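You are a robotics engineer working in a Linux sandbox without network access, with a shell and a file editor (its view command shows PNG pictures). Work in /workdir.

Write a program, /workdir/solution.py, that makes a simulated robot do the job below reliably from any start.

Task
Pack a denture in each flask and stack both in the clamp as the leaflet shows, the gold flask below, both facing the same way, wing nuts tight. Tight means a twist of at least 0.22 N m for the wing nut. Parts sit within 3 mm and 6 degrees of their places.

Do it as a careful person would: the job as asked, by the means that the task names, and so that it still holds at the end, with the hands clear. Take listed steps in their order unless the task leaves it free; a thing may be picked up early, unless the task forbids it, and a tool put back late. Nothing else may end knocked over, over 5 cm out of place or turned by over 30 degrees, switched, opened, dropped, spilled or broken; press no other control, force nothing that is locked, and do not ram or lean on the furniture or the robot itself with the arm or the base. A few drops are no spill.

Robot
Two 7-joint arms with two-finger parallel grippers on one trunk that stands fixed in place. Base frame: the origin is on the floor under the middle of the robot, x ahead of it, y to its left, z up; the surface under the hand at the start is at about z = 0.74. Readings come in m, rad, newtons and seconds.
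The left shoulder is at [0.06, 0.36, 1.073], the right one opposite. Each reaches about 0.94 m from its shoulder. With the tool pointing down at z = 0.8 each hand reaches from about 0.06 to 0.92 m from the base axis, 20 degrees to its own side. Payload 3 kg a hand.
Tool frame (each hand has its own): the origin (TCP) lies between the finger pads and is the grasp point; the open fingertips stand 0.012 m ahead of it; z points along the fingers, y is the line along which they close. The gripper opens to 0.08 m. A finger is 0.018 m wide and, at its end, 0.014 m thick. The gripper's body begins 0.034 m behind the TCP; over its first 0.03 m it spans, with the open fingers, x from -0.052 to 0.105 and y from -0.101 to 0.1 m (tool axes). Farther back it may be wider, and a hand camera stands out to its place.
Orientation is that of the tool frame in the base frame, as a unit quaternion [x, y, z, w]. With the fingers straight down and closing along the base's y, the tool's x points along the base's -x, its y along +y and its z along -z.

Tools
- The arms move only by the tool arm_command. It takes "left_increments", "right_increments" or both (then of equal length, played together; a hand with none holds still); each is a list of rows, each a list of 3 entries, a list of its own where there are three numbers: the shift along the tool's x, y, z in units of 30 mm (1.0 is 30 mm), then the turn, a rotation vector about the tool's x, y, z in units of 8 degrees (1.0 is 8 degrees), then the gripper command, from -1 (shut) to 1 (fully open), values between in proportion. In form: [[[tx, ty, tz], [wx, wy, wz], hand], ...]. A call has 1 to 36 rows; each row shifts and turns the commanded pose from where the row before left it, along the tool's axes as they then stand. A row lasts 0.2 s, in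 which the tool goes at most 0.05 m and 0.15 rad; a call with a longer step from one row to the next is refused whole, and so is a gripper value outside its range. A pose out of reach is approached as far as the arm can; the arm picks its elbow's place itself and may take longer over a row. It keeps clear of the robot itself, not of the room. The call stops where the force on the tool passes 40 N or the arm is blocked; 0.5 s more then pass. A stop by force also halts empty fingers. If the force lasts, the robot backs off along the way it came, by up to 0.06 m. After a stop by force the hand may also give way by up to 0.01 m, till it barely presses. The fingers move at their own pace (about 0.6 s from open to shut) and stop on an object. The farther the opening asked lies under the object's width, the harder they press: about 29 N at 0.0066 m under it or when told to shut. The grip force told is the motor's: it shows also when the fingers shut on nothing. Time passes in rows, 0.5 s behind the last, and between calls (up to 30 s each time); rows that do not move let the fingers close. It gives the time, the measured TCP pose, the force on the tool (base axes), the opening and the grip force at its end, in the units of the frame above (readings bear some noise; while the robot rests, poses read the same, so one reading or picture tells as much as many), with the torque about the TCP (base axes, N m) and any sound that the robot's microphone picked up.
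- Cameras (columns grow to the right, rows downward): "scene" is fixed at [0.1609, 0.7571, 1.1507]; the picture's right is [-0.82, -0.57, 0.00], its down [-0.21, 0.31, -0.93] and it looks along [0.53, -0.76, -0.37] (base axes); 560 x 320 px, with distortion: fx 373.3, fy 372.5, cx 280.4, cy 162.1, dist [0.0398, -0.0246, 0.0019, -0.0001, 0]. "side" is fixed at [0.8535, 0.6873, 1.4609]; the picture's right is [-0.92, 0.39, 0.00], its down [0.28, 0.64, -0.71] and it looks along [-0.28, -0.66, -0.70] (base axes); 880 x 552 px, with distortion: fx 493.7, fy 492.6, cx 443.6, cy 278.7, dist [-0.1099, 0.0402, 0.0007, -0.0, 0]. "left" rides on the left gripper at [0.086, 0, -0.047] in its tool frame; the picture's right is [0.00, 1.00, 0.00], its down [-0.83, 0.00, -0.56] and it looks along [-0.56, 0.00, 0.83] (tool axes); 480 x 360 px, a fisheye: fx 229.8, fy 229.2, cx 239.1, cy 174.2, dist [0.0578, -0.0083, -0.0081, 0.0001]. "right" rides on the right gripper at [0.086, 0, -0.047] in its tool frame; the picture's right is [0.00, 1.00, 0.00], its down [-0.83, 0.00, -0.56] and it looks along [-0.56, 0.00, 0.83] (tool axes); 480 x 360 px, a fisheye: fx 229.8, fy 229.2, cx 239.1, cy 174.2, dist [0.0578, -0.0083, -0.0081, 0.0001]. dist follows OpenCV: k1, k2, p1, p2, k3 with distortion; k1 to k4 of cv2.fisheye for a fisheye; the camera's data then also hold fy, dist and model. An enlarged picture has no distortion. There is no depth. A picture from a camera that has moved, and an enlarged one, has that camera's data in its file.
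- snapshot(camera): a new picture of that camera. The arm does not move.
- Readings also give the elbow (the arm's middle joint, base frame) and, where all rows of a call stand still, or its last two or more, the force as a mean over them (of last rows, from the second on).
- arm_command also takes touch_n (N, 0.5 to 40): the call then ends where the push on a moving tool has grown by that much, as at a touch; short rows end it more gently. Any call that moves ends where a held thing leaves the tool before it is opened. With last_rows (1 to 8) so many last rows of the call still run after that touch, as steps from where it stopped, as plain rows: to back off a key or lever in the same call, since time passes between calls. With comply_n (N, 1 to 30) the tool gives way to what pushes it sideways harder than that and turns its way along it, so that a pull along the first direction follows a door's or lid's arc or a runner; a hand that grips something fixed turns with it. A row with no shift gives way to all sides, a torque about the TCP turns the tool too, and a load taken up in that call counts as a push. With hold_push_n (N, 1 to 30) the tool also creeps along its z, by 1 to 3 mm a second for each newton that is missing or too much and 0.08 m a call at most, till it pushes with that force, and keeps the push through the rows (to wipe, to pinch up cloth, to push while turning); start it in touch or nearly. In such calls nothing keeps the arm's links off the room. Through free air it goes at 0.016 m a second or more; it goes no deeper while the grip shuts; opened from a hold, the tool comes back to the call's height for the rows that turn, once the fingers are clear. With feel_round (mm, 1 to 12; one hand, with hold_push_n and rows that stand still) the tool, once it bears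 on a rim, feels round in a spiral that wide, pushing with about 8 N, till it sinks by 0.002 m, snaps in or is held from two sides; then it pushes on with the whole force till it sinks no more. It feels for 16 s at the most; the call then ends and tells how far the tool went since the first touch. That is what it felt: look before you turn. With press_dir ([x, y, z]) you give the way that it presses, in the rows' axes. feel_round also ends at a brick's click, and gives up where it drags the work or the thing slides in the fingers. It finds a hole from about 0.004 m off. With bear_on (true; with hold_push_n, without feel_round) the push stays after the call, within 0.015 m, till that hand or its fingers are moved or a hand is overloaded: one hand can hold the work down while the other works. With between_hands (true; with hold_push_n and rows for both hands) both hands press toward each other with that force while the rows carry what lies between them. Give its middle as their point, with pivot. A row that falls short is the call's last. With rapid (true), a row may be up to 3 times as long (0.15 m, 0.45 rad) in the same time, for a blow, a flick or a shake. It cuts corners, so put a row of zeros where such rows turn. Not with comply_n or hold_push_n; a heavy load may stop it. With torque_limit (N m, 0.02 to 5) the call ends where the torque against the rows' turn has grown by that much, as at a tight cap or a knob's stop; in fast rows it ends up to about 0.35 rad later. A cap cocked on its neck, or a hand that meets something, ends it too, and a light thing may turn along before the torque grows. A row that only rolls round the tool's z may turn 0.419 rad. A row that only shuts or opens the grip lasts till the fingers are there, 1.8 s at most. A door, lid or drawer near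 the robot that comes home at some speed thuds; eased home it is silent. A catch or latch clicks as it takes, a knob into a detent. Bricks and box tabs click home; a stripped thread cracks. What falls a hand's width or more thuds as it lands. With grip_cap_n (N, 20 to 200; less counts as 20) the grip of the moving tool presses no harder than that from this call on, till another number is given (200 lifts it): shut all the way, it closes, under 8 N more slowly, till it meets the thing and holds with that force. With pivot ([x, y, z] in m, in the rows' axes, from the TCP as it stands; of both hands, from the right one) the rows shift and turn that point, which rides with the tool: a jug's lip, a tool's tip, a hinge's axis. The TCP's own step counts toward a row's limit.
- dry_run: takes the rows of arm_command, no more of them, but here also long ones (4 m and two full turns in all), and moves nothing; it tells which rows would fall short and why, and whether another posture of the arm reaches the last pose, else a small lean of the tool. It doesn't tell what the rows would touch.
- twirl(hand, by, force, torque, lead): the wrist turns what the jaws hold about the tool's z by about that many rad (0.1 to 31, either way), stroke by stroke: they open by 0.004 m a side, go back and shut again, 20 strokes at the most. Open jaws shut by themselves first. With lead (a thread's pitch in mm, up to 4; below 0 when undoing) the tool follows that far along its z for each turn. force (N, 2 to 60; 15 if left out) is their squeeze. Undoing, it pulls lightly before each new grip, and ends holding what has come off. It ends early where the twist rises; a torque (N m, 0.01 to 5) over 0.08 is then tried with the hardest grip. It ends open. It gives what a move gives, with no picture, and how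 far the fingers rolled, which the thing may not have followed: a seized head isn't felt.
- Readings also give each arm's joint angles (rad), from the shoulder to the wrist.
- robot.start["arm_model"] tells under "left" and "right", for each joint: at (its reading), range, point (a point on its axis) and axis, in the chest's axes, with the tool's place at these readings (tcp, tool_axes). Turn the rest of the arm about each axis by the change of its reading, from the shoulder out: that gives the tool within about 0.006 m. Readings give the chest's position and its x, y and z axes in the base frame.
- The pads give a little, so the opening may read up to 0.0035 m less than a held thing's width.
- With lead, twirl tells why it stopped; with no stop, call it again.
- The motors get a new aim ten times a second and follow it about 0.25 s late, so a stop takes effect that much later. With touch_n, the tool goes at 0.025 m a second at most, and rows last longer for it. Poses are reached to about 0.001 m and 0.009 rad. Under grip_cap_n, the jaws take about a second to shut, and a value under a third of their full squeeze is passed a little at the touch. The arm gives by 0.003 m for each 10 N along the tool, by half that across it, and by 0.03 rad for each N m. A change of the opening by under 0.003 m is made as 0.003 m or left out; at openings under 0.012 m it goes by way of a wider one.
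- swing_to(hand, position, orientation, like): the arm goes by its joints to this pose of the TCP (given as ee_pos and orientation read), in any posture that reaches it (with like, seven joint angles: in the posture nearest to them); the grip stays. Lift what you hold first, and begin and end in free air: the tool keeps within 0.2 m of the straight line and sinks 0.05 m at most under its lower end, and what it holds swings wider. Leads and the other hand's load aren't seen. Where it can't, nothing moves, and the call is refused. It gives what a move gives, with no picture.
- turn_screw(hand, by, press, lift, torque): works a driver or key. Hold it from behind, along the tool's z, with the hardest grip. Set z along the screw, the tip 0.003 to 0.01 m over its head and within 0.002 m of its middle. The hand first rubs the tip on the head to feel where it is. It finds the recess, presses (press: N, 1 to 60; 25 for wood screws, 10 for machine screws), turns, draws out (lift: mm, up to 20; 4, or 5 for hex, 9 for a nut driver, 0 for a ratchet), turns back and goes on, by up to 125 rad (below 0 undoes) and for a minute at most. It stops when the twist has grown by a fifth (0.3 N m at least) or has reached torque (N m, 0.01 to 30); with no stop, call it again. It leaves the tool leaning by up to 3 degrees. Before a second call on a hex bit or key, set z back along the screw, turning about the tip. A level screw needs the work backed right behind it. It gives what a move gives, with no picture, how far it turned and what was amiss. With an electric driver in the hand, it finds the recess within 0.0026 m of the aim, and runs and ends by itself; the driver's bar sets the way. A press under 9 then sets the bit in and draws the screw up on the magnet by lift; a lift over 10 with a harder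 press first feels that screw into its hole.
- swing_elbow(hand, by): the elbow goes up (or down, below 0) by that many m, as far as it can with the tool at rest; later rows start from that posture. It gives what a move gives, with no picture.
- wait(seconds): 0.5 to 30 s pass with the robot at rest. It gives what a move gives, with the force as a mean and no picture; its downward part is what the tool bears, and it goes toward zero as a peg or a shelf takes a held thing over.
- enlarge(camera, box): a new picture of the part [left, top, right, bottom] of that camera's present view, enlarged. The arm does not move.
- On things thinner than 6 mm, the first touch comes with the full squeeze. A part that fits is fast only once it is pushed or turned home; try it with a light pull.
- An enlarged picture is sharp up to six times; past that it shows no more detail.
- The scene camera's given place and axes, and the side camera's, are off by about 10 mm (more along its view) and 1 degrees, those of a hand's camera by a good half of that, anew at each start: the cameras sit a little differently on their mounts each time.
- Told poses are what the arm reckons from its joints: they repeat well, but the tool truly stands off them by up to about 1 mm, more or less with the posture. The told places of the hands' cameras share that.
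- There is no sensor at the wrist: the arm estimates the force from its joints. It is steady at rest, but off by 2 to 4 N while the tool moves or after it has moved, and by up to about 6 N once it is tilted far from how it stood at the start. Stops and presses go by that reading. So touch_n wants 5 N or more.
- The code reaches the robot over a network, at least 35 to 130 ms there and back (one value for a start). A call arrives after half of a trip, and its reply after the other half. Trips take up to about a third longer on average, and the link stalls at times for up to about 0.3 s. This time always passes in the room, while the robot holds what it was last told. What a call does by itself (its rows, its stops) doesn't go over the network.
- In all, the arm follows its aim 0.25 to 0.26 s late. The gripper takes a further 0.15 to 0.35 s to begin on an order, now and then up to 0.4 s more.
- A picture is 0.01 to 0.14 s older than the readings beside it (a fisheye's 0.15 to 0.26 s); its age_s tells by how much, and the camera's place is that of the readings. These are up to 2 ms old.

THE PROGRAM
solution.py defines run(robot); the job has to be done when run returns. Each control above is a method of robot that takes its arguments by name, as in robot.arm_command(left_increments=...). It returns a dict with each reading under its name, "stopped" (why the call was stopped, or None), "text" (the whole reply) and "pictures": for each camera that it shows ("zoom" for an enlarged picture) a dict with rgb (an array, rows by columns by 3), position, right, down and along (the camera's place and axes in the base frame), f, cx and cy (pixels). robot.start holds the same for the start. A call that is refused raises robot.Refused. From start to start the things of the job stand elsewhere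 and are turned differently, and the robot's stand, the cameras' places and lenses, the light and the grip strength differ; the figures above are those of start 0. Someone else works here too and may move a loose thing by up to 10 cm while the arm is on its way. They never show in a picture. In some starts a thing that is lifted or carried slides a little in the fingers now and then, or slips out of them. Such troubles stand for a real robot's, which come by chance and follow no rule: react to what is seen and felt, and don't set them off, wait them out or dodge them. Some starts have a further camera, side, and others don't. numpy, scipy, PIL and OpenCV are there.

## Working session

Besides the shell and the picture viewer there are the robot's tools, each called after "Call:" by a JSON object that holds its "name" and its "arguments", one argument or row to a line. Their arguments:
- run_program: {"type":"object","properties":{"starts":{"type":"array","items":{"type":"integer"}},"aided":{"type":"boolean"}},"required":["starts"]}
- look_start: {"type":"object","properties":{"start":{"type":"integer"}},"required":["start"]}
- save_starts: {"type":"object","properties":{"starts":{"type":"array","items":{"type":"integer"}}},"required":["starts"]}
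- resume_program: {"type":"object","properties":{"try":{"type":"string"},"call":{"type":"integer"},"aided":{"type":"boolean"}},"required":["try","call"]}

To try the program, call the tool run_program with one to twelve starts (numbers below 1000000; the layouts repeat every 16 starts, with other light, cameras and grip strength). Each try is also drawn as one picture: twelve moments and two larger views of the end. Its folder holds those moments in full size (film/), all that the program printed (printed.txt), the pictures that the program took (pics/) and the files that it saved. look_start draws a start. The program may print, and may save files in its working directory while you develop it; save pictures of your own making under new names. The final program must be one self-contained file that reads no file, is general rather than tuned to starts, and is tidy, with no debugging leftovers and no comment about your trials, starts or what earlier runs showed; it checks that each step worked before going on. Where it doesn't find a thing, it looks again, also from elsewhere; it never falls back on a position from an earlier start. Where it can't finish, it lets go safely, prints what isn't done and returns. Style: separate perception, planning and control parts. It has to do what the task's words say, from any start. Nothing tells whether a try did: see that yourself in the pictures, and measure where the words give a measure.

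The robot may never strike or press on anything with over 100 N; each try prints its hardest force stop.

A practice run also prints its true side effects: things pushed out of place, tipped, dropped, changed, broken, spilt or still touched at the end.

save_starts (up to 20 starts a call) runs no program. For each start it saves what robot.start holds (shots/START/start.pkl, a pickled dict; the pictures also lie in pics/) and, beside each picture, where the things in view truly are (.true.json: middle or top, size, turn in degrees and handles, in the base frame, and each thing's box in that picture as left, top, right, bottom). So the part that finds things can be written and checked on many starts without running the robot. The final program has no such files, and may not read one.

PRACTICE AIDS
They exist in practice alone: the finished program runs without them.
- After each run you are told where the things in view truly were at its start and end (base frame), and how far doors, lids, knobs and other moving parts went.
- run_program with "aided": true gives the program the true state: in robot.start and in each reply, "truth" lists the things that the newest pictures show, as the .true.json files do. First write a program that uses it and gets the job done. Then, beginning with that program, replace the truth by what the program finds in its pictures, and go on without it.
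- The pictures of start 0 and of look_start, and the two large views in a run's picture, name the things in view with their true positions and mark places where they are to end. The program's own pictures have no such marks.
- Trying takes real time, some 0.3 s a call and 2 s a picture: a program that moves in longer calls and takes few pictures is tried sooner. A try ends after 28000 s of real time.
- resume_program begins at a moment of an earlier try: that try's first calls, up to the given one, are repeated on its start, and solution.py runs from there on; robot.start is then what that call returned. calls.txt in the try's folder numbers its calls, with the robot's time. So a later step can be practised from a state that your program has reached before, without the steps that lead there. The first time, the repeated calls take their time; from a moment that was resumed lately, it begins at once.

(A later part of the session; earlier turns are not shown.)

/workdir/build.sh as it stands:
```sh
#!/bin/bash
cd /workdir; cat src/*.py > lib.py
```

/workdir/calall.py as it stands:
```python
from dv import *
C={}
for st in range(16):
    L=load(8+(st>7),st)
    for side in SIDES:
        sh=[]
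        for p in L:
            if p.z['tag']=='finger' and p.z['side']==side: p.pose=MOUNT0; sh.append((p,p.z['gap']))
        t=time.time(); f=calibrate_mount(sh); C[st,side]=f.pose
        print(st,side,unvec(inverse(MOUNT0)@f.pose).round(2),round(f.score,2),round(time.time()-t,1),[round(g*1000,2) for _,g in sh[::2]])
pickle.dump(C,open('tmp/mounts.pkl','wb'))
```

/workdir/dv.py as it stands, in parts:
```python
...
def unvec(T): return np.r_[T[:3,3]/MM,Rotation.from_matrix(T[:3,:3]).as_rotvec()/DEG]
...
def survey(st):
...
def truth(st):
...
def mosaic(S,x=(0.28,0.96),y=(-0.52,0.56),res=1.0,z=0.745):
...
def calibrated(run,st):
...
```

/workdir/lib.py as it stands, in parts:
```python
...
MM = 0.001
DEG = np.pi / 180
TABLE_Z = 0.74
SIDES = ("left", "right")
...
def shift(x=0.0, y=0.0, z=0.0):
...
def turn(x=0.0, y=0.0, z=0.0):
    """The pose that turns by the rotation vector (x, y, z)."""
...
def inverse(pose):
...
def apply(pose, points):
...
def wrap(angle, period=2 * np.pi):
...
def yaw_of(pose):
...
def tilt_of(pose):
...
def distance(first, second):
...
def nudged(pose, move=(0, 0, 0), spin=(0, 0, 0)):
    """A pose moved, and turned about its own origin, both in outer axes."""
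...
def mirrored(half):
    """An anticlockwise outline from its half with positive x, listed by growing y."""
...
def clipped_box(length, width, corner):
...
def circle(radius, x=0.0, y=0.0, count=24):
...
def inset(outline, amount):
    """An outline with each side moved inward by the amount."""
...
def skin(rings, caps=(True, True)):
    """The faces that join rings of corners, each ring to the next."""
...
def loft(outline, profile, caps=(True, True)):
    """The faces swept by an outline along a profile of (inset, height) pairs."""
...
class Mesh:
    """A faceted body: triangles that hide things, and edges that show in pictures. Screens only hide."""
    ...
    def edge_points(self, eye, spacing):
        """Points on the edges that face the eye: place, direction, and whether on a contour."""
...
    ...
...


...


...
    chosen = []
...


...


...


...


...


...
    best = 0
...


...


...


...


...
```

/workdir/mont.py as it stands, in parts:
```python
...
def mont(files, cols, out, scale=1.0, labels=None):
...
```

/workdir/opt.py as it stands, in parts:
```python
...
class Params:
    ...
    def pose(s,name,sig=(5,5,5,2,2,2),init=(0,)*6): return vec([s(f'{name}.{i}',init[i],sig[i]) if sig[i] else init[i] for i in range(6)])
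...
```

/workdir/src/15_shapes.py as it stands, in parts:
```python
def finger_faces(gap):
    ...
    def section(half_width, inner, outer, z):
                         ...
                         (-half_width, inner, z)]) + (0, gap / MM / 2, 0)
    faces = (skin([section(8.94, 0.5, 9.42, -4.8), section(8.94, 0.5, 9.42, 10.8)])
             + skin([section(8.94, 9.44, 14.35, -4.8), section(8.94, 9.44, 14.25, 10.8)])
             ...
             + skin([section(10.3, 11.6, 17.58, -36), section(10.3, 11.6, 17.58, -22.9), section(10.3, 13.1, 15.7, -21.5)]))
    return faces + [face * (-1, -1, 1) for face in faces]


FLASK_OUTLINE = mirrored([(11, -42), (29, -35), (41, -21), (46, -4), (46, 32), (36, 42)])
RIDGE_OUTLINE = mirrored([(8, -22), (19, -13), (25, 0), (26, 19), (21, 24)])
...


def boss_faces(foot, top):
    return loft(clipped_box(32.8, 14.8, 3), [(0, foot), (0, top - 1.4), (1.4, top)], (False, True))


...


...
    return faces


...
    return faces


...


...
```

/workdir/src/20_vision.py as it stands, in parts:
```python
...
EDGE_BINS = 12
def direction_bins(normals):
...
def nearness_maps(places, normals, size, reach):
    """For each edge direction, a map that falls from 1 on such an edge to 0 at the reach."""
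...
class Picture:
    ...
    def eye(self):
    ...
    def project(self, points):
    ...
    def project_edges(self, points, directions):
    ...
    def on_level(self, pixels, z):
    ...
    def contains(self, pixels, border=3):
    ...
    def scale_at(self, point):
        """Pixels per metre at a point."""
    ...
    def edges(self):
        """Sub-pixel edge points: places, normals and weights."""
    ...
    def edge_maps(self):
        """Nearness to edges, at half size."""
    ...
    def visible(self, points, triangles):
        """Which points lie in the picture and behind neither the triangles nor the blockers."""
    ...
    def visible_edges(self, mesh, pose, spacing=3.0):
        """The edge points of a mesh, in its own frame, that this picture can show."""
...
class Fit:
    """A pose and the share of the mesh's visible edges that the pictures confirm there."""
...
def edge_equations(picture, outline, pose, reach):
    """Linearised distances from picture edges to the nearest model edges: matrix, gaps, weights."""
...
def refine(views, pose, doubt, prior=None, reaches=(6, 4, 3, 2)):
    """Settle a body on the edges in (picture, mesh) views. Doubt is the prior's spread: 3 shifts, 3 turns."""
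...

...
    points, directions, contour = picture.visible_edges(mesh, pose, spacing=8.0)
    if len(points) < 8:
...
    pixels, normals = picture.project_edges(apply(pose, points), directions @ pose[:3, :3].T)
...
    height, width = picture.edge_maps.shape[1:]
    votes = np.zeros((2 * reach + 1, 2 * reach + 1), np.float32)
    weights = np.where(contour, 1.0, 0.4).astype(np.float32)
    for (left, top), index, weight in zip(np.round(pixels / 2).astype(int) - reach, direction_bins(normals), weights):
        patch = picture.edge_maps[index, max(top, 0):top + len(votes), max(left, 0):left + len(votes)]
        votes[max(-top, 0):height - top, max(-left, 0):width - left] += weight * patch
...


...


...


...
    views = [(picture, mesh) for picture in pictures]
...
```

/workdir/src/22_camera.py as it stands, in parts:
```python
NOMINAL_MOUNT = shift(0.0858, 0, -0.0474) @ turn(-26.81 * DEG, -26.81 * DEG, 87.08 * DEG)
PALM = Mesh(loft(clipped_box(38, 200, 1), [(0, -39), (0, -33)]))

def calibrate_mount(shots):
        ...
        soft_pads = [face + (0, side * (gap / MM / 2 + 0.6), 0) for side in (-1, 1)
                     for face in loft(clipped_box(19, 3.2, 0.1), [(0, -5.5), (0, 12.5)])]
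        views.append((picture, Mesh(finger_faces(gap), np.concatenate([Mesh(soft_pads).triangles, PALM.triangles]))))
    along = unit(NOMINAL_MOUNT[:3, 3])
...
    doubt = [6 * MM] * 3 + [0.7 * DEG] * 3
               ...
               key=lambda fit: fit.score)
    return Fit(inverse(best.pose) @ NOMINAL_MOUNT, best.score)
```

View /workdir/tmp/a.png

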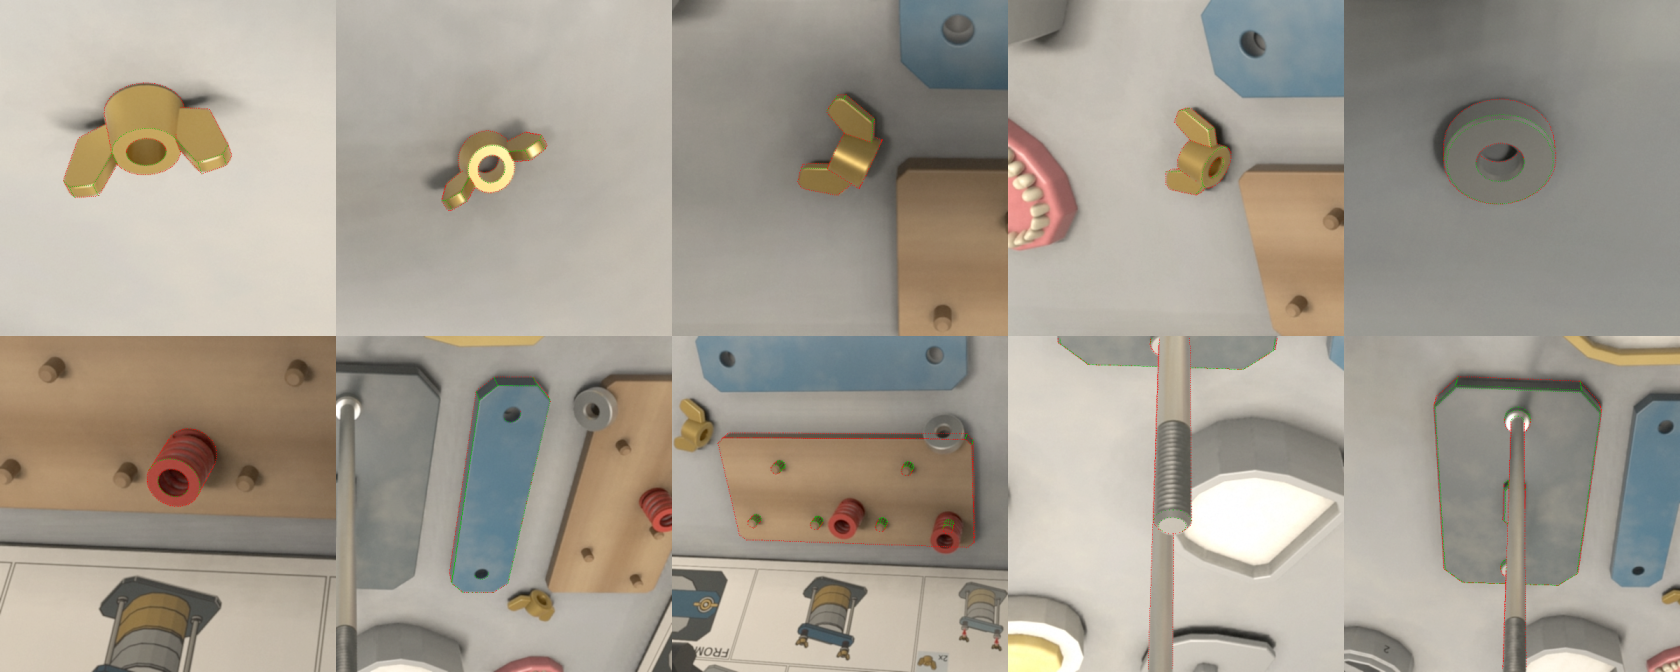

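```bash
cd /workdir
python - <<'E'
s=open('src/15_shapes.py').read()
s=s[:s.index('FLASK_OUTLINE')]
s+='''FLASK_OUTLINE = mirrored([(11, -42), (29, -35), (41, -21), (46, -4), (46, 32), (36, 42)])
RIDGE_OUTLINE = mirrored([(8, -22), (19, -13), (25, 0), (26, 19), (21, 24)])
GUM_OUTLINE = inset(RIDGE_OUTLINE, -2.8)
POST_X = 62.0
POST_HEIGHT = 205.5


def boss_faces(foot, top):
    return loft(clipped_box(32.8, 14.8, 3), [(0, foot), (0, top - 1.4), (1.4, top)], (False, True))


def ring_faces(profile):
    """A closed profile of (radius, height) pairs, turned about the z axis."""
    return skin([np.c_[circle(radius), np.full(24, z)] for radius, z in profile + profile[:1]], (False, False))


def clamp_faces():
    faces = loft(clipped_box(164, 103.6, 14), [(0, 0), (0, 13), (1, 14)]) + boss_faces(14, 21.6)
    for x in (-POST_X, POST_X):
        profile = [(-4, 14), (-4, 18.4), (0, 18.4), (0, POST_HEIGHT - 1), (1, POST_HEIGHT)]
        faces += loft(circle(3.95, x, 0, 16), profile, (False, True))
    return faces


def board_faces():
    faces = loft(clipped_box(164, 76, 4), [(0, 0), (0, 9.8)])
    for (x, y), side in itertools.product([(42, -20), (22, 20), (66, 20)], (-1, 1)):
        faces += loft(circle(3.1, side * x, y, 16), [(0, 9.8), (0, 17.3)], (False, True))
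    return faces


def bottom_faces():
    wall = [(0, 0), (0, 26.4), (0.6, 27), (3, 27), (3, 32.2), (4, 33.2), (5.3, 33.2), (6.2, 32.3), (8.2, 13)]
    return (loft(FLASK_OUTLINE, wall, (False, False))
            + loft(circle(20.4), [(-1, 13), (0, 12), (0, 8.7)], (False, False))
            + loft(clipped_box(34, 16, 3.3), [(0, 8.7), (0, 0)], (False, False)))


def bar_faces():
    faces = loft(clipped_box(159.7, 39.7, 9), [(0, 0), (0, 11.6)])
    for x in (-POST_X, POST_X):
        faces += loft(circle(4.8, x), [(0, 11.61), (0, 0)], (False, False))
    return faces


def nut_faces():
    x, z = np.array([(8.3, 2.6), (14.9, 5.3), (18.1, 16.7), (16.8, 19), (11.4, 19.9), (7.1, 12)]).T
    wing = skin([np.c_[x, np.full(6, y), z] for y in (1.85, -1.85)])
    return ring_faces([(4.3, 0), (9, 0), (7.4, 12), (4.3, 12)]) + wing + [face * (-1, -1, 1) for face in wing]


@dataclass(eq=False)
class Kind:
    """A sort of part. Its frame stands on its foot, with y toward a flask's flat side."""
    name: str
    faces: list
    level: float            # height of the face that shows best from above, mm
    period: float           # turn after which it looks the same; 0 if round
    swatch: tuple           # radius and height at which its colour shows, mm
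    colours: tuple          # one entry for each piece of this kind

    @cached_property
    def mesh(self):
        return Mesh(self.faces)

    @property
    def height(self):
        return self.mesh.corners[:, 2].max()

    @property
    def small(self):
        return self in (SPRING, WASHER, NUT)

    def yaws(self, step):
        return np.arange(0, self.period - 1e-6, step) if self.period else [0.0]


CLAMP = Kind("clamp", clamp_faces(), 13.5, np.pi, (35, 14), ("silver",))
BOARD = Kind("peg board", board_faces(), 9.8, 2 * np.pi, (15, 10), ("any",))
BOTTOM = Kind("flask bottom", bottom_faces(), 33, 2 * np.pi, (27, 13), ("gold", "silver"))
TOP = Kind("flask top", loft(FLASK_OUTLINE, [(0, 0), (0, 35.5), (0.5, 36), (5.6, 36), (6.6, 35), (6.6, 28)]),
           36, 2 * np.pi, (41, 36), ("gold", "silver"))
LID = Kind("flask lid", loft(FLASK_OUTLINE, [(8, 0), (7, 1), (7, 6.8), (0, 6.8), (0, 10.6), (1, 11.6)])
           + boss_faces(11.6, 19.3), 11, 2 * np.pi, (30, 11.6), ("gold", "silver"))
DISC = Kind("knock-out disc", loft(circle(19.9), [(0.4, 0), (0, 0.4), (0, 4)])
            + loft(circle(6), [(0, 4), (0, 12.3), (1, 13.3)], (False, True)), 4, 0, (15, 4), ("gold", "gold"))
MOULD = Kind("plaster mould", loft(FLASK_OUTLINE, [(9.4, 0), (8.4, 1), (7, 19)])
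             + loft(RIDGE_OUTLINE, [(0, 19), (0.7, 25.9), (1.1, 26.3)], (False, True)),
             19, 2 * np.pi, (12, 26), ("gold", "gold"))
DENTURE = Kind("denture", loft(GUM_OUTLINE, [(0, 0), (0.8, 9.2), (1.2, 9.6)]), 9.4, 2 * np.pi, (8, 10), ("red", "red"))
BAR = Kind("pressure bar", bar_faces(), 11.6, np.pi, (12, 12), ("blue",))
SPRING = Kind("spring", ring_faces([(5.2, 0), (8.95, 0), (8.95, 22), (5.2, 22)]), 22, 0, (7, 15), ("red", "red"))
WASHER = Kind("washer", ring_faces([(5.1, 0), (11.3, 0), (11.95, 0.65), (11.95, 6.35), (11.3, 7), (5.1, 7)]),
              7, 0, (8.5, 7), ("silver", "silver"))
NUT = Kind("wing nut", nut_faces(), 12, np.pi, (6, 9), ("gold", "gold"))
KINDS = (CLAMP, BOARD, BOTTOM, TOP, LID, MOULD, DENTURE, BAR, DISC, SPRING, NUT, WASHER)


'''
open('src/15_shapes.py','w').write(s)

s=open('src/20_vision.py').read()
s=s[:s.index('def slide(')]
s+='''def edge_votes(picture, mesh, pose, moves):
    """How much of a mesh's outline falls on edges after each of the moves, and how much outline there is."""
    points, directions, contour = picture.visible_edges(mesh, pose, spacing=8.0)
    if len(points) < 8:
        return np.zeros(len(moves)), 0.0
    pixels, normals = picture.project_edges(apply(pose, points), directions @ pose[:3, :3].T)
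    middle = apply(pose, points.mean(0))
    offsets = np.round((picture.project(middle + moves) - picture.project(middle)) / 2).astype(int)
    reach = min(abs(offsets).max(), 160)
    height, width = picture.edge_maps.shape[1:]
    votes = np.zeros((2 * reach + 1, 2 * reach + 1), np.float32)
    weights = np.where(contour, 1.0, 0.4).astype(np.float32)
    for (left, top), index, weight in zip(np.round(pixels / 2).astype(int) - reach, direction_bins(normals), weights):
        patch = picture.edge_maps[index, max(top, 0):top + len(votes), max(left, 0):left + len(votes)]
        votes[max(-top, 0):height - top, max(-left, 0):width - left] += weight * patch
    columns, rows = np.clip(offsets + reach, 0, 2 * reach).T
    return votes[rows, columns], weights.sum()


def grid_moves(span, step, axes=np.eye(3)):
    """Moves that fill a box of the given half sides along the axes (rows)."""
    counts = np.round(np.array(span) / step).astype(int)
    return np.mgrid[tuple(slice(-n, n + 1) for n in counts)].reshape(len(counts), -1).T * step @ axes


def slide(views, pose, moves):
    """The move after which a body matches the (picture, mesh) views best."""
    votes, totals = zip(*(edge_votes(picture, mesh, pose, moves) for picture, mesh in views))
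    shares = sum(votes) / (sum(totals) + 3)
    return Fit(nudged(pose, moves[shares.argmax()]), shares.max())


def locate(mesh, pictures, guesses, span, doubt, tries=3):
    """The best fit of a mesh within the span (half sides of a box) of any of the guessed poses."""
    views = [(picture, mesh) for picture in pictures]
    scale = max(picture.scale_at(guesses[0][:3, 3]) for picture in pictures)
    moves = grid_moves(span, max(2.5 / scale, max(span) / 50))
    rough = sorted((slide(views, guess, moves) for guess in guesses), key=lambda fit: -fit.score)
    reaches = (6, 4, 3, 2) if scale * mesh.radius > 40 else (3, 2)
    return max((refine(views, fit.pose, doubt, reaches=reaches) for fit in rough[:tries]), key=lambda fit: fit.score)


'''
open('src/20_vision.py','w').write(s)
s=open('src/22_camera.py').read()
s=s.replace('''    rough = [max((slide(mesh, picture, shift(*along * depth * MM), 18 * MM, along) for depth in range(-26, 27, 2)),
                 key=lambda fit: fit.score) for picture, mesh in views]''','''    moves = grid_moves([18 * MM] * 2, 0.25 * MM, np.array([np.cross(along, (0, 1, 0)), (0, 1, 0)]))
    rough = [max((slide([view], shift(*along * depth * MM), moves) for depth in range(-26, 27, 2)),
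                 key=lambda fit: fit.score) for view in views]''')
open('src/22_camera.py','w').write(s)
E
cat > src/24_survey.py <<'E'
BENCH = np.array([(0.26, -0.52), (0.98, 0.52)])      # the part of the table that is searched
CHART_CELL = 1.5 * MM
FLAT_DOUBT = [5 * MM, 5 * MM, 1.5 * MM, 0.05 * DEG, 0.05 * DEG, 5 * DEG]
FREE_DOUBT = [4 * MM] * 3 + [15 * DEG] * 3


@dataclass(eq=False)
class Thing:
    kind: Kind
    colour: str
    pose: np.ndarray
    score: float = 0.0

    @property
    def middle(self):
        return apply(self.pose, self.kind.mesh.middle)

    @property
    def footprint(self):
        return cv2.convexHull((apply(self.pose, self.kind.mesh.corners)[:, :2] / MM).astype(np.float32))

    def overlap(self, other):
        """The share of the smaller footprint that the other one covers."""
        shared = cv2.intersectConvexConvex(self.footprint, other.footprint)[0]
        return shared / min(cv2.contourArea(self.footprint), cv2.contourArea(other.footprint))


def colour_masks(rgb):
    red, green, blue = np.moveaxis(np.log(rgb.astype(np.float32) + 8), -1, 0)
    warm, yellow = red - green, green - blue
    return {"gold": (yellow > 0.27) & (yellow > 1.5 * warm) & (warm > -0.05),
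            "red": (warm > 0.25) & (warm > 2 * yellow),
            "blue": (warm + yellow < -0.22),
            "silver": (abs(warm) < 0.2) & (abs(yellow) < 0.22),
            "any": np.ones(warm.shape, bool)}


def colour_share(kind, colour, pose, pictures):
    """The share of a part's surface that shows the colour; glare in some of the pictures is allowed for."""
    radius, height = kind.swatch
    points = apply(pose, np.c_[circle(radius), np.full(24, height)] * MM)
    shares = [0.0]
    for picture in pictures:
        columns, rows = np.round(picture.project(points[picture.visible(points, picture.blockers)])).astype(int).T
        if len(rows) > 5:
            shares.append(colour_masks(picture.rgb[rows, columns])[colour].mean())
    return max(shares)


def best_views(pictures, point, radius, count=4):
    """A few pictures that show a place whole, from near by and from different sides."""
    rim = point + np.c_[circle(radius, count=8), np.zeros(8)]
    merits = {picture: picture.contains(picture.project(rim)).mean() - np.linalg.norm(picture.eye - point)
              for picture in pictures if picture.contains(picture.project(point))}
    chosen = []
    while merits and len(chosen) < count:
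        chosen.append(max(merits, key=merits.get))
        del merits[chosen[-1]]
        for picture in merits:
            merits[picture] -= 0.1 * (distance(picture.pose, chosen[-1].pose) < 0.07)
    return chosen


def level_maps(picture, z, cell, reach):
    """A picture's edges laid on a level over the bench: nearness maps, coverage, and the first cell's index."""
    height, width = picture.size
    frame = (picture.on_level(np.array([(0, 0), (width, 0), (width, height), (0, height)]), z)[:, :2] - BENCH[0]) / cell
    limit = ((BENCH[1] - BENCH[0]) / cell).astype(int)
    first = np.clip(frame.min(0).astype(int), 0, limit - 2)
    size = tuple(np.clip(frame.max(0).astype(int), first + 2, limit) - first)[::-1]
    places, normals, weights = (part[picture.edges[2] > 0.15] for part in picture.edges)
    points = picture.on_level(places, z)[:, :2]
    tangents = picture.on_level(places + normals @ [[0, 1], [-1, 0]], z)[:, :2] - points
    covered = cv2.fillConvexPoly(np.zeros(size, np.float32), np.round(frame - first).astype(np.int32), 1)
    maps = nearness_maps((points - BENCH[0]) / cell - first, tangents @ [[0, 1], [-1, 0]], size, reach)
    return maps, covered, first


def match_outline(maps, points, normals):
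    """The mean edge nearness under an outline (in cells), for each place of its origin."""
    height, width = maps.shape[1:]
    pad = int(abs(points).max()) + 1
    votes = np.zeros((height + 2 * pad, width + 2 * pad), np.float32)
    for (x, y), index in zip(pad - np.round(points).astype(int), direction_bins(normals)):
        votes[y:y + height, x:x + width] += maps[index]
    return votes[pad:-pad, pad:-pad] / len(points)


def peaks(values, apart, floor, count):
    """Column and row of the highest separate peaks."""
    values, found = values.copy(), []
    while len(found) < count and values.max() > floor:
        found.append(cv2.minMaxLoc(values)[3])
        cv2.circle(values, found[-1], int(apart), 0, -1)
    return np.array(found, int).reshape(-1, 2)


def flat_guesses(kind, pictures):
    """Likely poses of a part that stands on the table, from the outline of its upper face."""
    size = ((BENCH[1] - BENCH[0]) / CHART_CELL).astype(int)[::-1]
    chart, seen = np.zeros((EDGE_BINS, *size), np.float32), np.full(size, 0.1, np.float32)
    for picture in pictures:
        maps, covered, (left, top) = level_maps(picture, TABLE_Z + kind.level * MM, CHART_CELL, 3.0)
        window = np.s_[..., top:top + covered.shape[0], left:left + covered.shape[1]]
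        chart[window] += maps
        seen[window] += covered
    chart /= np.maximum(seen, 1)
    points, directions, _ = kind.mesh.edge_points(np.array([0, 0, 9.0]), 2 * MM)
    on_face = np.flatnonzero(abs(points[:, 2] - kind.level * MM) < 1.5 * MM)
    on_face = on_face[np.linspace(0, len(on_face) - 1, 48).astype(int)]
    best, best_yaw = np.zeros(size, np.float32), np.zeros(size)
    for yaw in kind.yaws(np.pi / round(kind.mesh.radius / (1.6 * MM))):
        match = match_outline(chart, apply(turn(z=yaw), points[on_face])[:, :2] / CHART_CELL,
                              apply(turn(z=yaw + np.pi / 2), directions[on_face]))
        best_yaw[match > best] = yaw
        best = np.maximum(best, match)
    return [shift(*(BENCH[0] + cell * CHART_CELL), TABLE_Z) @ turn(z=best_yaw[cell[1], cell[0]])
            for cell in peaks(best, 20, 0.3, 3 * len(kind.colours) + 2)]


def ring_spots(picture, z):
    """Places where a picture shows a washer's two rims, level or leaning, with the strength of each."""
    maps, _, first = level_maps(picture, z, MM, 2.2)
    rims = np.vstack([circle(11.7, count=24), circle(5.1, count=14)])
    best = 0
    for squash, angle in [(1, 0)] + list(itertools.product((0.85, 0.7, 0.55), np.arange(6) * np.pi / 6)):
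        spin = turn(z=angle)[:2, :2].T
        best = np.maximum(best, match_outline(maps, rims * (1, squash) @ spin, rims * (squash, 1) @ spin))
    return [(np.r_[BENCH[0] + (cell + first) * MM, z], best[cell[1], cell[0]]) for cell in peaks(best, 10, 0.45, 6)]


def colour_spots(picture, colour, z, known):
    """Places where a picture shows a small patch of the colour that no known thing accounts for."""
    mask = colour_masks(cv2.blur(picture.rgb, (3, 3)))[colour].astype(np.float32)
    for thing in known:
        if thing.colour == colour and picture.contains(picture.project(thing.middle), -150):
            hull = cv2.convexHull(np.round(picture.project(apply(thing.pose, thing.kind.mesh.corners))).astype(np.int32))
            cv2.fillConvexPoly(mask, hull, 0)
            cv2.polylines(mask, [hull], True, 0, 5)
    size = 7 * MM * picture.focal / (picture.eye[2] - z)
    patch = cv2.GaussianBlur(mask, (0, 0), size) - cv2.GaussianBlur(mask, (0, 0), 2.5 * size)
    pixels = peaks(patch, 3 * size, 0.15, 8)
    return list(zip(picture.on_level(pixels, z), patch[pixels[:, 1], pixels[:, 0]]))


def stances(kind, upright_only=False):
    """Ways in which a small part may stand, lean or lie, as turns about its middle."""
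    tilts = [(0, 1)] if upright_only else {WASHER: [(20, 6), (38, 10), (55, 12)], SPRING: [(20, 6), (90, 24)],
                                           NUT: [(22, 6)]}[kind]
    turns = [turn(z=way) @ turn(x=tilt * DEG) @ turn(z=yaw - way) for tilt, count in tilts
             for way in np.arange(count) * 2 * np.pi / count for yaw in kind.yaws(15 * DEG)]
    if kind is NUT and not upright_only:
        turns += [turn(z=way * DEG) @ turn(x=tilt * DEG) for way in range(0, 360, 15) for tilt in (105, 180)]
    return [way @ shift(*-kind.mesh.middle) for way in turns]


def fit_small(kind, pictures, middle, span):
    """Fit a spring, washer or nut near a point, standing if that explains the pictures."""
    upright = locate(kind.mesh, pictures, [shift(*middle) @ way for way in stances(kind, True)], span,
                     FREE_DOUBT[:3] + [0.05 * DEG] * 2 + FREE_DOUBT[5:], tries=2)
    if upright.score > 0.8:
        return upright
    other = locate(kind.mesh, pictures, [shift(*middle) @ way for way in stances(kind)], span, FREE_DOUBT, tries=4)
    return other if other.score > upright.score + 0.03 and tilt_of(other.pose) > 6 * DEG else upright


def small_fits(kind, pictures, known, z=TABLE_Z + 10 * MM):
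    spots = [spot for picture in pictures for spot in
             (ring_spots(picture, z) if kind is WASHER else colour_spots(picture, kind.colours[0], z, known))]
    tried = []
    for point, _ in sorted(spots, key=lambda spot: -spot[1]):
        probe = Thing(kind, "", shift(*point))
        taken = any(probe.overlap(thing) > 0.7 for thing in known if thing.kind not in (BOARD, CLAMP, DISC))
        on_bench = (point[:2] > BENCH[0]).all() and (point[:2] < BENCH[1]).all()
        if on_bench and not taken and len(tried) < 10 and all(np.linalg.norm(point - old) > 14 * MM for old in tried):
            tried.append(point)
            views = best_views(pictures, point, 20 * MM)
            if views:
                yield fit_small(kind, views, point, [10 * MM] * 3), views


def flat_fits(kind, pictures):
    for guess in flat_guesses(kind, pictures[::3] if len(pictures) > 12 else pictures):
        views = best_views(pictures, guess[:3, 3], min(kind.mesh.radius, 0.08), 3)
        if views and max(colour_share(kind, colour, guess, views) for colour in kind.colours) > 0.3:
            yaws = {BOARD: (0, 180), DENTURE: range(0, 360, 10)}.get(kind, (0,))
            yield locate(kind.mesh, views, [guess @ turn(z=yaw * DEG) for yaw in yaws], (5 * MM, 5 * MM, 0), FLAT_DOUBT), views


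def candidates(kind, pictures, known):
    """All that looks like a part of this kind."""
    for fit, views in small_fits(kind, pictures, known) if kind.small else flat_fits(kind, pictures):
        colour = next((colour for colour in kind.colours if colour_share(kind, colour, fit.pose, views) > 0.4), None)
        if colour:
            yield Thing(kind, colour, fit.pose, fit.score)


E
./build.sh; cat > t3.py <<'E'
from dv import *
import sys
for st in map(int,sys.argv[1:]):
    S=survey(st); known=[]; T=truth(st); t=time.time(); [p.edges for p in S]; print(st,'edges',time.time()-t)
    for k in KINDS:
        t=time.time(); C=sorted(candidates(k,S,known),key=lambda c:-c.score); out=[]
        for c in C[:5]:
            m=[x for x in T if k.name.split()[-1] in x['name'] and np.hypot(*(c.middle-x['centre'])[:2])<.01]
            out.append(f"{c.score:.2f}{c.colour[0]}"+(f"[{np.hypot(*(c.middle-m[0]['centre'])[:2])*1000:.1f},{wrap(yaw_of(c.pose)-m[0]['yaw']*DEG,k.period or 1e-9)/DEG:.0f}]" if m else f"({c.middle[0]:.3f},{c.middle[1]:.3f})")+(f"t{tilt_of(c.pose)/DEG:.0f}" if k.small else ''))
        known+=C[:len(k.colours)]; print(' ',k.name,f'{time.time()-t:.1f}s',*out)
E
export OMP_NUM_THREADS=1 OPENBLAS_NUM_THREADS=1; python t3.py 2 > tmp/o1 & python t3.py 13; wait; cat tmp/o1
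```

```text
13 edges 0.9942882061004639
  clamp 0.8s 0.82s[2.1,-0] 0.32s(0.777,0.017) 0.27s(0.918,0.031)
  peg board 1.9s 0.74a(0.834,0.015) 0.59a(0.931,0.062) 0.57a(0.931,0.034) 0.53a(0.930,0.143) 0.52a(0.931,-0.025)
  flask bottom 1.7s 0.90g[2.6,0] 0.86s[2.1,-0] 0.46s(0.709,0.173) 0.43s(0.689,-0.154) 0.40s(0.670,-0.362)
  flask top 1.5s 0.91g[2.0,0] 0.87s[2.4,-0] 0.84g(0.535,0.201) 0.61s(0.509,-0.168) 0.42s(0.667,-0.361)
  flask lid 1.4s 0.90s[2.2,1] 0.88g[2.4,-0] 0.72s(0.509,-0.170) 0.68g(0.532,0.202) 0.50s(0.695,-0.157)
  plaster mould 0.8s 0.94g[2.4,0] 0.93g[2.0,-0] 0.53g(0.531,0.206)
  denture 1.0s 0.85r[1.4,-1] 0.83r[2.7,0]
  pressure bar 0.5s 0.93b[2.3,-0]
  knock-out disc 0.3s 0.92g[2.1,-0] 0.89g[2.0,0] 0.70g(0.534,0.202)
  spring 0.6s 0.89r(0.844,0.018)t0 0.88r[2.8,0]t0
  wing nut 8.6s 0.76g(0.790,-0.082)t100 0.69g(0.486,-0.003)t0 0.38g(0.715,0.439)t172 0.36g(0.908,0.002)t0 0.36g(0.715,0.396)t171
  washer 5.4s 0.75s(0.896,0.338)t0 0.71s[1.3,-0]t51 0.58s(0.763,0.483)t42 0.56s(0.714,0.479)t61 0.32s(0.767,0.442)t55
2 edges 0.9678328037261963
  clamp 0.9s 0.87s[2.0,-0] 0.25s(0.797,-0.002) 0.25s(0.889,0.176)
  peg board 1.9s 0.84a(0.784,0.050) 0.49a(0.879,0.174) 0.48a(0.881,0.071) 0.47a(0.884,0.012) 0.41a(0.887,-0.044)
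  flask bottom 1.9s 0.93s[1.4,1] 0.87g[2.0,-0] 0.51s(0.674,-0.092) 0.48s(0.598,0.239) 0.40s(0.754,-0.312)
  flask top 1.4s 0.91g[1.7,-0] 0.88s[1.4,0] 0.87s(0.420,-0.127) 0.58g(0.447,0.179) 0.39s(0.751,-0.311)
  flask lid 1.3s 0.88g[2.2,0] 0.86s(0.421,-0.126) 0.85s[1.9,-0] 0.65g(0.446,0.185) 0.54s(0.678,-0.088)
  plaster mould 0.8s 0.92g[2.0,0] 0.89g[1.8,0] 0.56g(0.450,0.179)
  denture 1.0s 0.87r[1.2,0] 0.86r[1.7,0]
  pressure bar 0.6s 0.97b[2.0,0] 0.62b(0.695,0.087) 0.61b(0.695,0.037)
  knock-out disc 0.3s 0.98g[1.1,0] 0.80g[2.1,-0] 0.71g(0.447,0.182)
  spring 1.5s 0.93r[1.6,0]t0 0.88r(0.911,-0.189)t0 0.36r(0.944,0.171)t92 0.31r(0.953,0.244)t102 0.19r(0.964,0.175)t0
  wing nut 8.9s 0.61g(0.635,0.059)t0 0.57g(0.750,0.101)t0 0.42g(0.664,0.488)t175 0.40g(0.664,0.445)t171 0.34g(0.864,0.036)t0
  washer 4.8s 0.96s(0.628,0.120)t0 0.85s[2.0,0]t0 0.47s(0.911,-0.057)t49 0.33s(0.558,0.005)t31 0.31s(0.710,0.477)t56
```

```bash
cd /workdir && cat >> dv.py <<'E'
def kind_of(name): return next(k for k in KINDS if k.name.split()[-1] in name)
def true_things(st):
    return [Thing(kind_of(t['name']),'',shift(*t['centre'][:2],.74)@turn(z=t['yaw']*DEG)@shift(y=-.001*('denture' in t['name']))) for t in truth(st) if not kind_of(t['name']).small]
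E
cat > gauge.py <<'E'
from dv import *
data=[]
for st in range(16): data+=[(p,st,'s') for p in survey(st)[::3]]
for run,st in ((7,0),(7,2),(10,13)): data+=[(p,st,'v') for p in calibrated(run,st) if p.z['tag'] in('view','clamp','bar')]
data+=[(p,0,'c') for i,p in enumerate(calibrated(6,0)) if i in (0,1,7,8,9,14,15,16,21,22,23)]
TT={s:true_things(s) for s in range(16)}
for p,_,_ in data: p.m=inverse(p.tool)@p.pose; p.edges; p.rgb=None
G=np.eye(4); Sg=np.diag([(.6*MM)**2]*3+[(.15*DEG)**2]*3)
for reach in (8,6,5,4,4,4):
    E=[]
    for p,st,tag in data:
        p.pose=p.tool@G@p.m; O=[(t,p.visible_edges(t.kind.mesh,t.pose)) for t in TT[st] if p.contains(p.project(t.middle),-40)]
        D=np.zeros(6)
        for r in (reach*p.focal/443,reach,3,3,2,2):
            p.pose=p.tool@shift(*D[:3])@turn(*D[3:])@G@p.m; H=np.zeros((6,6)); g=np.zeros(6)
            for t,o in O:
                J,d,w=edge_equations(p,o,t.pose,r); R=p.tool[:3,:3]
                J=-np.c_[J[:,:3]@R,(J[:,3:]+np.cross(t.pose[:3,3]-p.tool[:3,3],J[:,:3]))@R]
                H+=.1*(J.T*w)@J; g+=.1*(J.T*w)@d
            K=np.linalg.inv(Sg*25); b=g+H@D; D=np.linalg.solve(H+K,b)
        A=np.linalg.inv(np.eye(6)+H@Sg); E.append((A@H,A@b,st,p.z['side'],tag))
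    sol=lambda E:np.linalg.solve(sum(e[0] for e in E),sum(e[1] for e in E))
    d=sol(E); G=shift(*d[:3])@turn(*d[3:])@G; print(unvec(G))
u=np.array([MM]*3+[DEG]*3)
for tag in 'svc': print(tag,sol([e for e in E if e[4]==tag])/u)
for s in SIDES: print(s,sol([e for e in E if e[3]==s])/u)
R=np.array([sol([e for e in E if e[2]==st and e[3]==s and e[4]=='s'])/u for st in range(16) for s in SIDES]); print('std',R.std(0),abs(R).max(0))
E
OMP_NUM_THREADS=1 python gauge.py
```

```text
[-0.263  0.119 -1.457  0.002 -0.143  0.018]
[-0.407  0.108 -1.481 -0.    -0.119  0.014]
[-0.428  0.103 -1.482 -0.001 -0.114  0.014]
[-0.445  0.098 -1.49  -0.002 -0.109  0.015]
[-0.447  0.095 -1.492 -0.003 -0.108  0.015]
[-0.447  0.096 -1.491 -0.003 -0.108  0.015]
s [-0.033 -0.027  0.008 -0.001 -0.01   0.001]
v [ 0.138  0.039 -0.059  0.005 -0.023  0.023]
c [-0.088  0.128  0.312 -0.046  0.325 -0.189]
left [ 0.034 -0.017 -0.015 -0.014 -0.025 -0.031]
right [-0.057  0.039  0.008  0.019  0.034  0.039]
std [0.537 0.429 0.388 0.086 0.161 0.092] [1.382 0.921 0.83  0.175 0.37  0.29 ]
```

```bash
cd /workdir && python - <<'E'
s=open('src/15_shapes.py').read()
a=s.index('    faces = (skin([section(8.94'); b=s.index('    return faces + [face * (-1, -1, 1) for face in faces]')
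s=s[:a]+'''    pad = [section(8.94, 0.5, 9.42, -6.3), section(8.94, 0.5, 9.42, 9.3)]
    plate = [section(8.94, 9.44, 14.35, -6.3), section(8.94, 9.44, 14.25, 9.3)]
    shank = [section(10.3, 17.6, 25.35, -37), section(10.3, 17.6, 25.35, -23), section(8.94, 8.1, 15.6, -6.31)]
    root = [section(10.3, 11.6, 17.58, -37), section(10.3, 11.6, 17.58, -24.4), section(10.3, 13.1, 15.7, -23)]
    faces = skin(pad) + skin(plate) + skin(shank) + skin(root)
'''+s[b:]
open('src/15_shapes.py','w').write(s)
s=open('src/22_camera.py').read()
s=s.replace("PALM = Mesh(loft(clipped_box(38, 200, 1), [(0, -39), (0, -33)]))","FINGER_FRAME = shift(-0.45 * MM, 0.1 * MM) @ turn(y=-0.11 * DEG)\nPALM = Mesh(loft(clipped_box(40, 200, 1), [(0, -70), (0, -34)]))")
s=s.replace("[(0, -5.5), (0, 12.5)]","[(0, -7), (0, 11)]").replace("Fit(inverse(best.pose) @","Fit(FINGER_FRAME @ inverse(best.pose) @")
open('src/22_camera.py','w').write(s)
E
cat > src/26_stereo.py <<'E'
def stereo_points(main, others):
    """Points on whatever has edges or print, found by laying the pictures on level after level."""
    def grey(picture):
        return cv2.pyrDown(np.sqrt(picture.rgb.mean(2, dtype=np.float32) + 20))

    def mean(image):
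        return cv2.blur(image, (7, 7))

    image, sources = grey(main), [grey(other) for other in others]
    height, width = image.shape
    frame = np.float32([(0, 0), (width, 0), (width, height), (0, height)])
    variance = mean(image * image) - mean(image) ** 2
    depth = main.eye[2] - TABLE_Z
    levels = main.eye[2] - 1 / np.linspace(1 / (depth + 0.01), 1 / (depth - 0.22), 90)
    matches = np.ones((len(levels), height, width), np.float32)
    for match, z in zip(matches, levels):
        for other, source in zip(others, sources):
            warp = cv2.getPerspectiveTransform(np.float32(other.project(main.on_level(2 * frame, z)) / 2), frame)
            laid = cv2.warpPerspective(source, warp, (width, height))
            spread = np.maximum(variance * (mean(laid * laid) - mean(laid) ** 2), 1e-6)
            alike = (mean(image * laid) - mean(image) * mean(laid)) / np.sqrt(spread)
            np.minimum(match, alike * (cv2.erode(laid, np.ones((9, 9))) > 0), out=match)
    best = matches.argmax(0)
    rival = np.where(abs(np.arange(len(levels))[:, None, None] - best) > 5, matches, 0).max(0)
    on_edge = np.hypot(cv2.Sobel(image, -1, 1, 0), cv2.Sobel(image, -1, 0, 1)) > 1.5
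    sure = (matches.max(0) > np.maximum(0.86, rival + 0.08)) & (variance > 0.04) & (matches[0] != 0)
    index = cv2.filterSpeckles(np.where(sure, best, -9).astype(np.int16), -9, 40, 2)[0]
    rows, columns = np.nonzero((index >= 0) & on_edge)
    return main.on_level(2.0 * np.c_[columns, rows], levels[index[rows, columns], None])


E
./build.sh; export OMP_NUM_THREADS=1 OPENBLAS_NUM_THREADS=1; python calall.py | awk -F']' '{printf "%s", substr($2,1,5)}'
cat > t2.py <<'E'
from dv import *
ims=[]
for st in (0,2,5,8,12,14):
    S=survey(st); t=time.time(); P=np.vstack([stereo_points(S[i],S[i+1:i+3]) for i in range(0,36,3)]); print(len(P),time.time()-t)
    M=mosaic(S,x=(.28,1.05),y=(-.6,.6),res=2)//2; P=P[np.argsort(P[:,2])]; P=P[P[:,2]>.75]
    c=cv2.applyColorMap(np.clip((P[:,2]-.74)/.2*255,0,255).astype(np.uint8),cv2.COLORMAP_JET)[:,0]
    for p,cc in zip(P,c): cv2.circle(M,(int((p[1]+.6)*500),int((p[0]-.28)*500)),1,cc.tolist(),-1)
    ims.append(M)
mont(ims,2,'tmp/a.png')
E
python t2.py
```

```text
 0.85 0.87 0.87 0.85 0.82 0.8  0.87 0.86 0.85 0.86 0.86 0.86 0.82 0.87 0.86 0.87 0.83 0.82 0.88 0.86 0.86 0.84 0.8  0.87 0.86 0.84 0.85 0.87 0.87 0.87 0.85 0.8663025 2.726245641708374
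56284 2.6818625926971436
63885 2.7520878314971924
57866 2.7368955612182617
61330 2.749940872192383
64329 2.659296989440918
```

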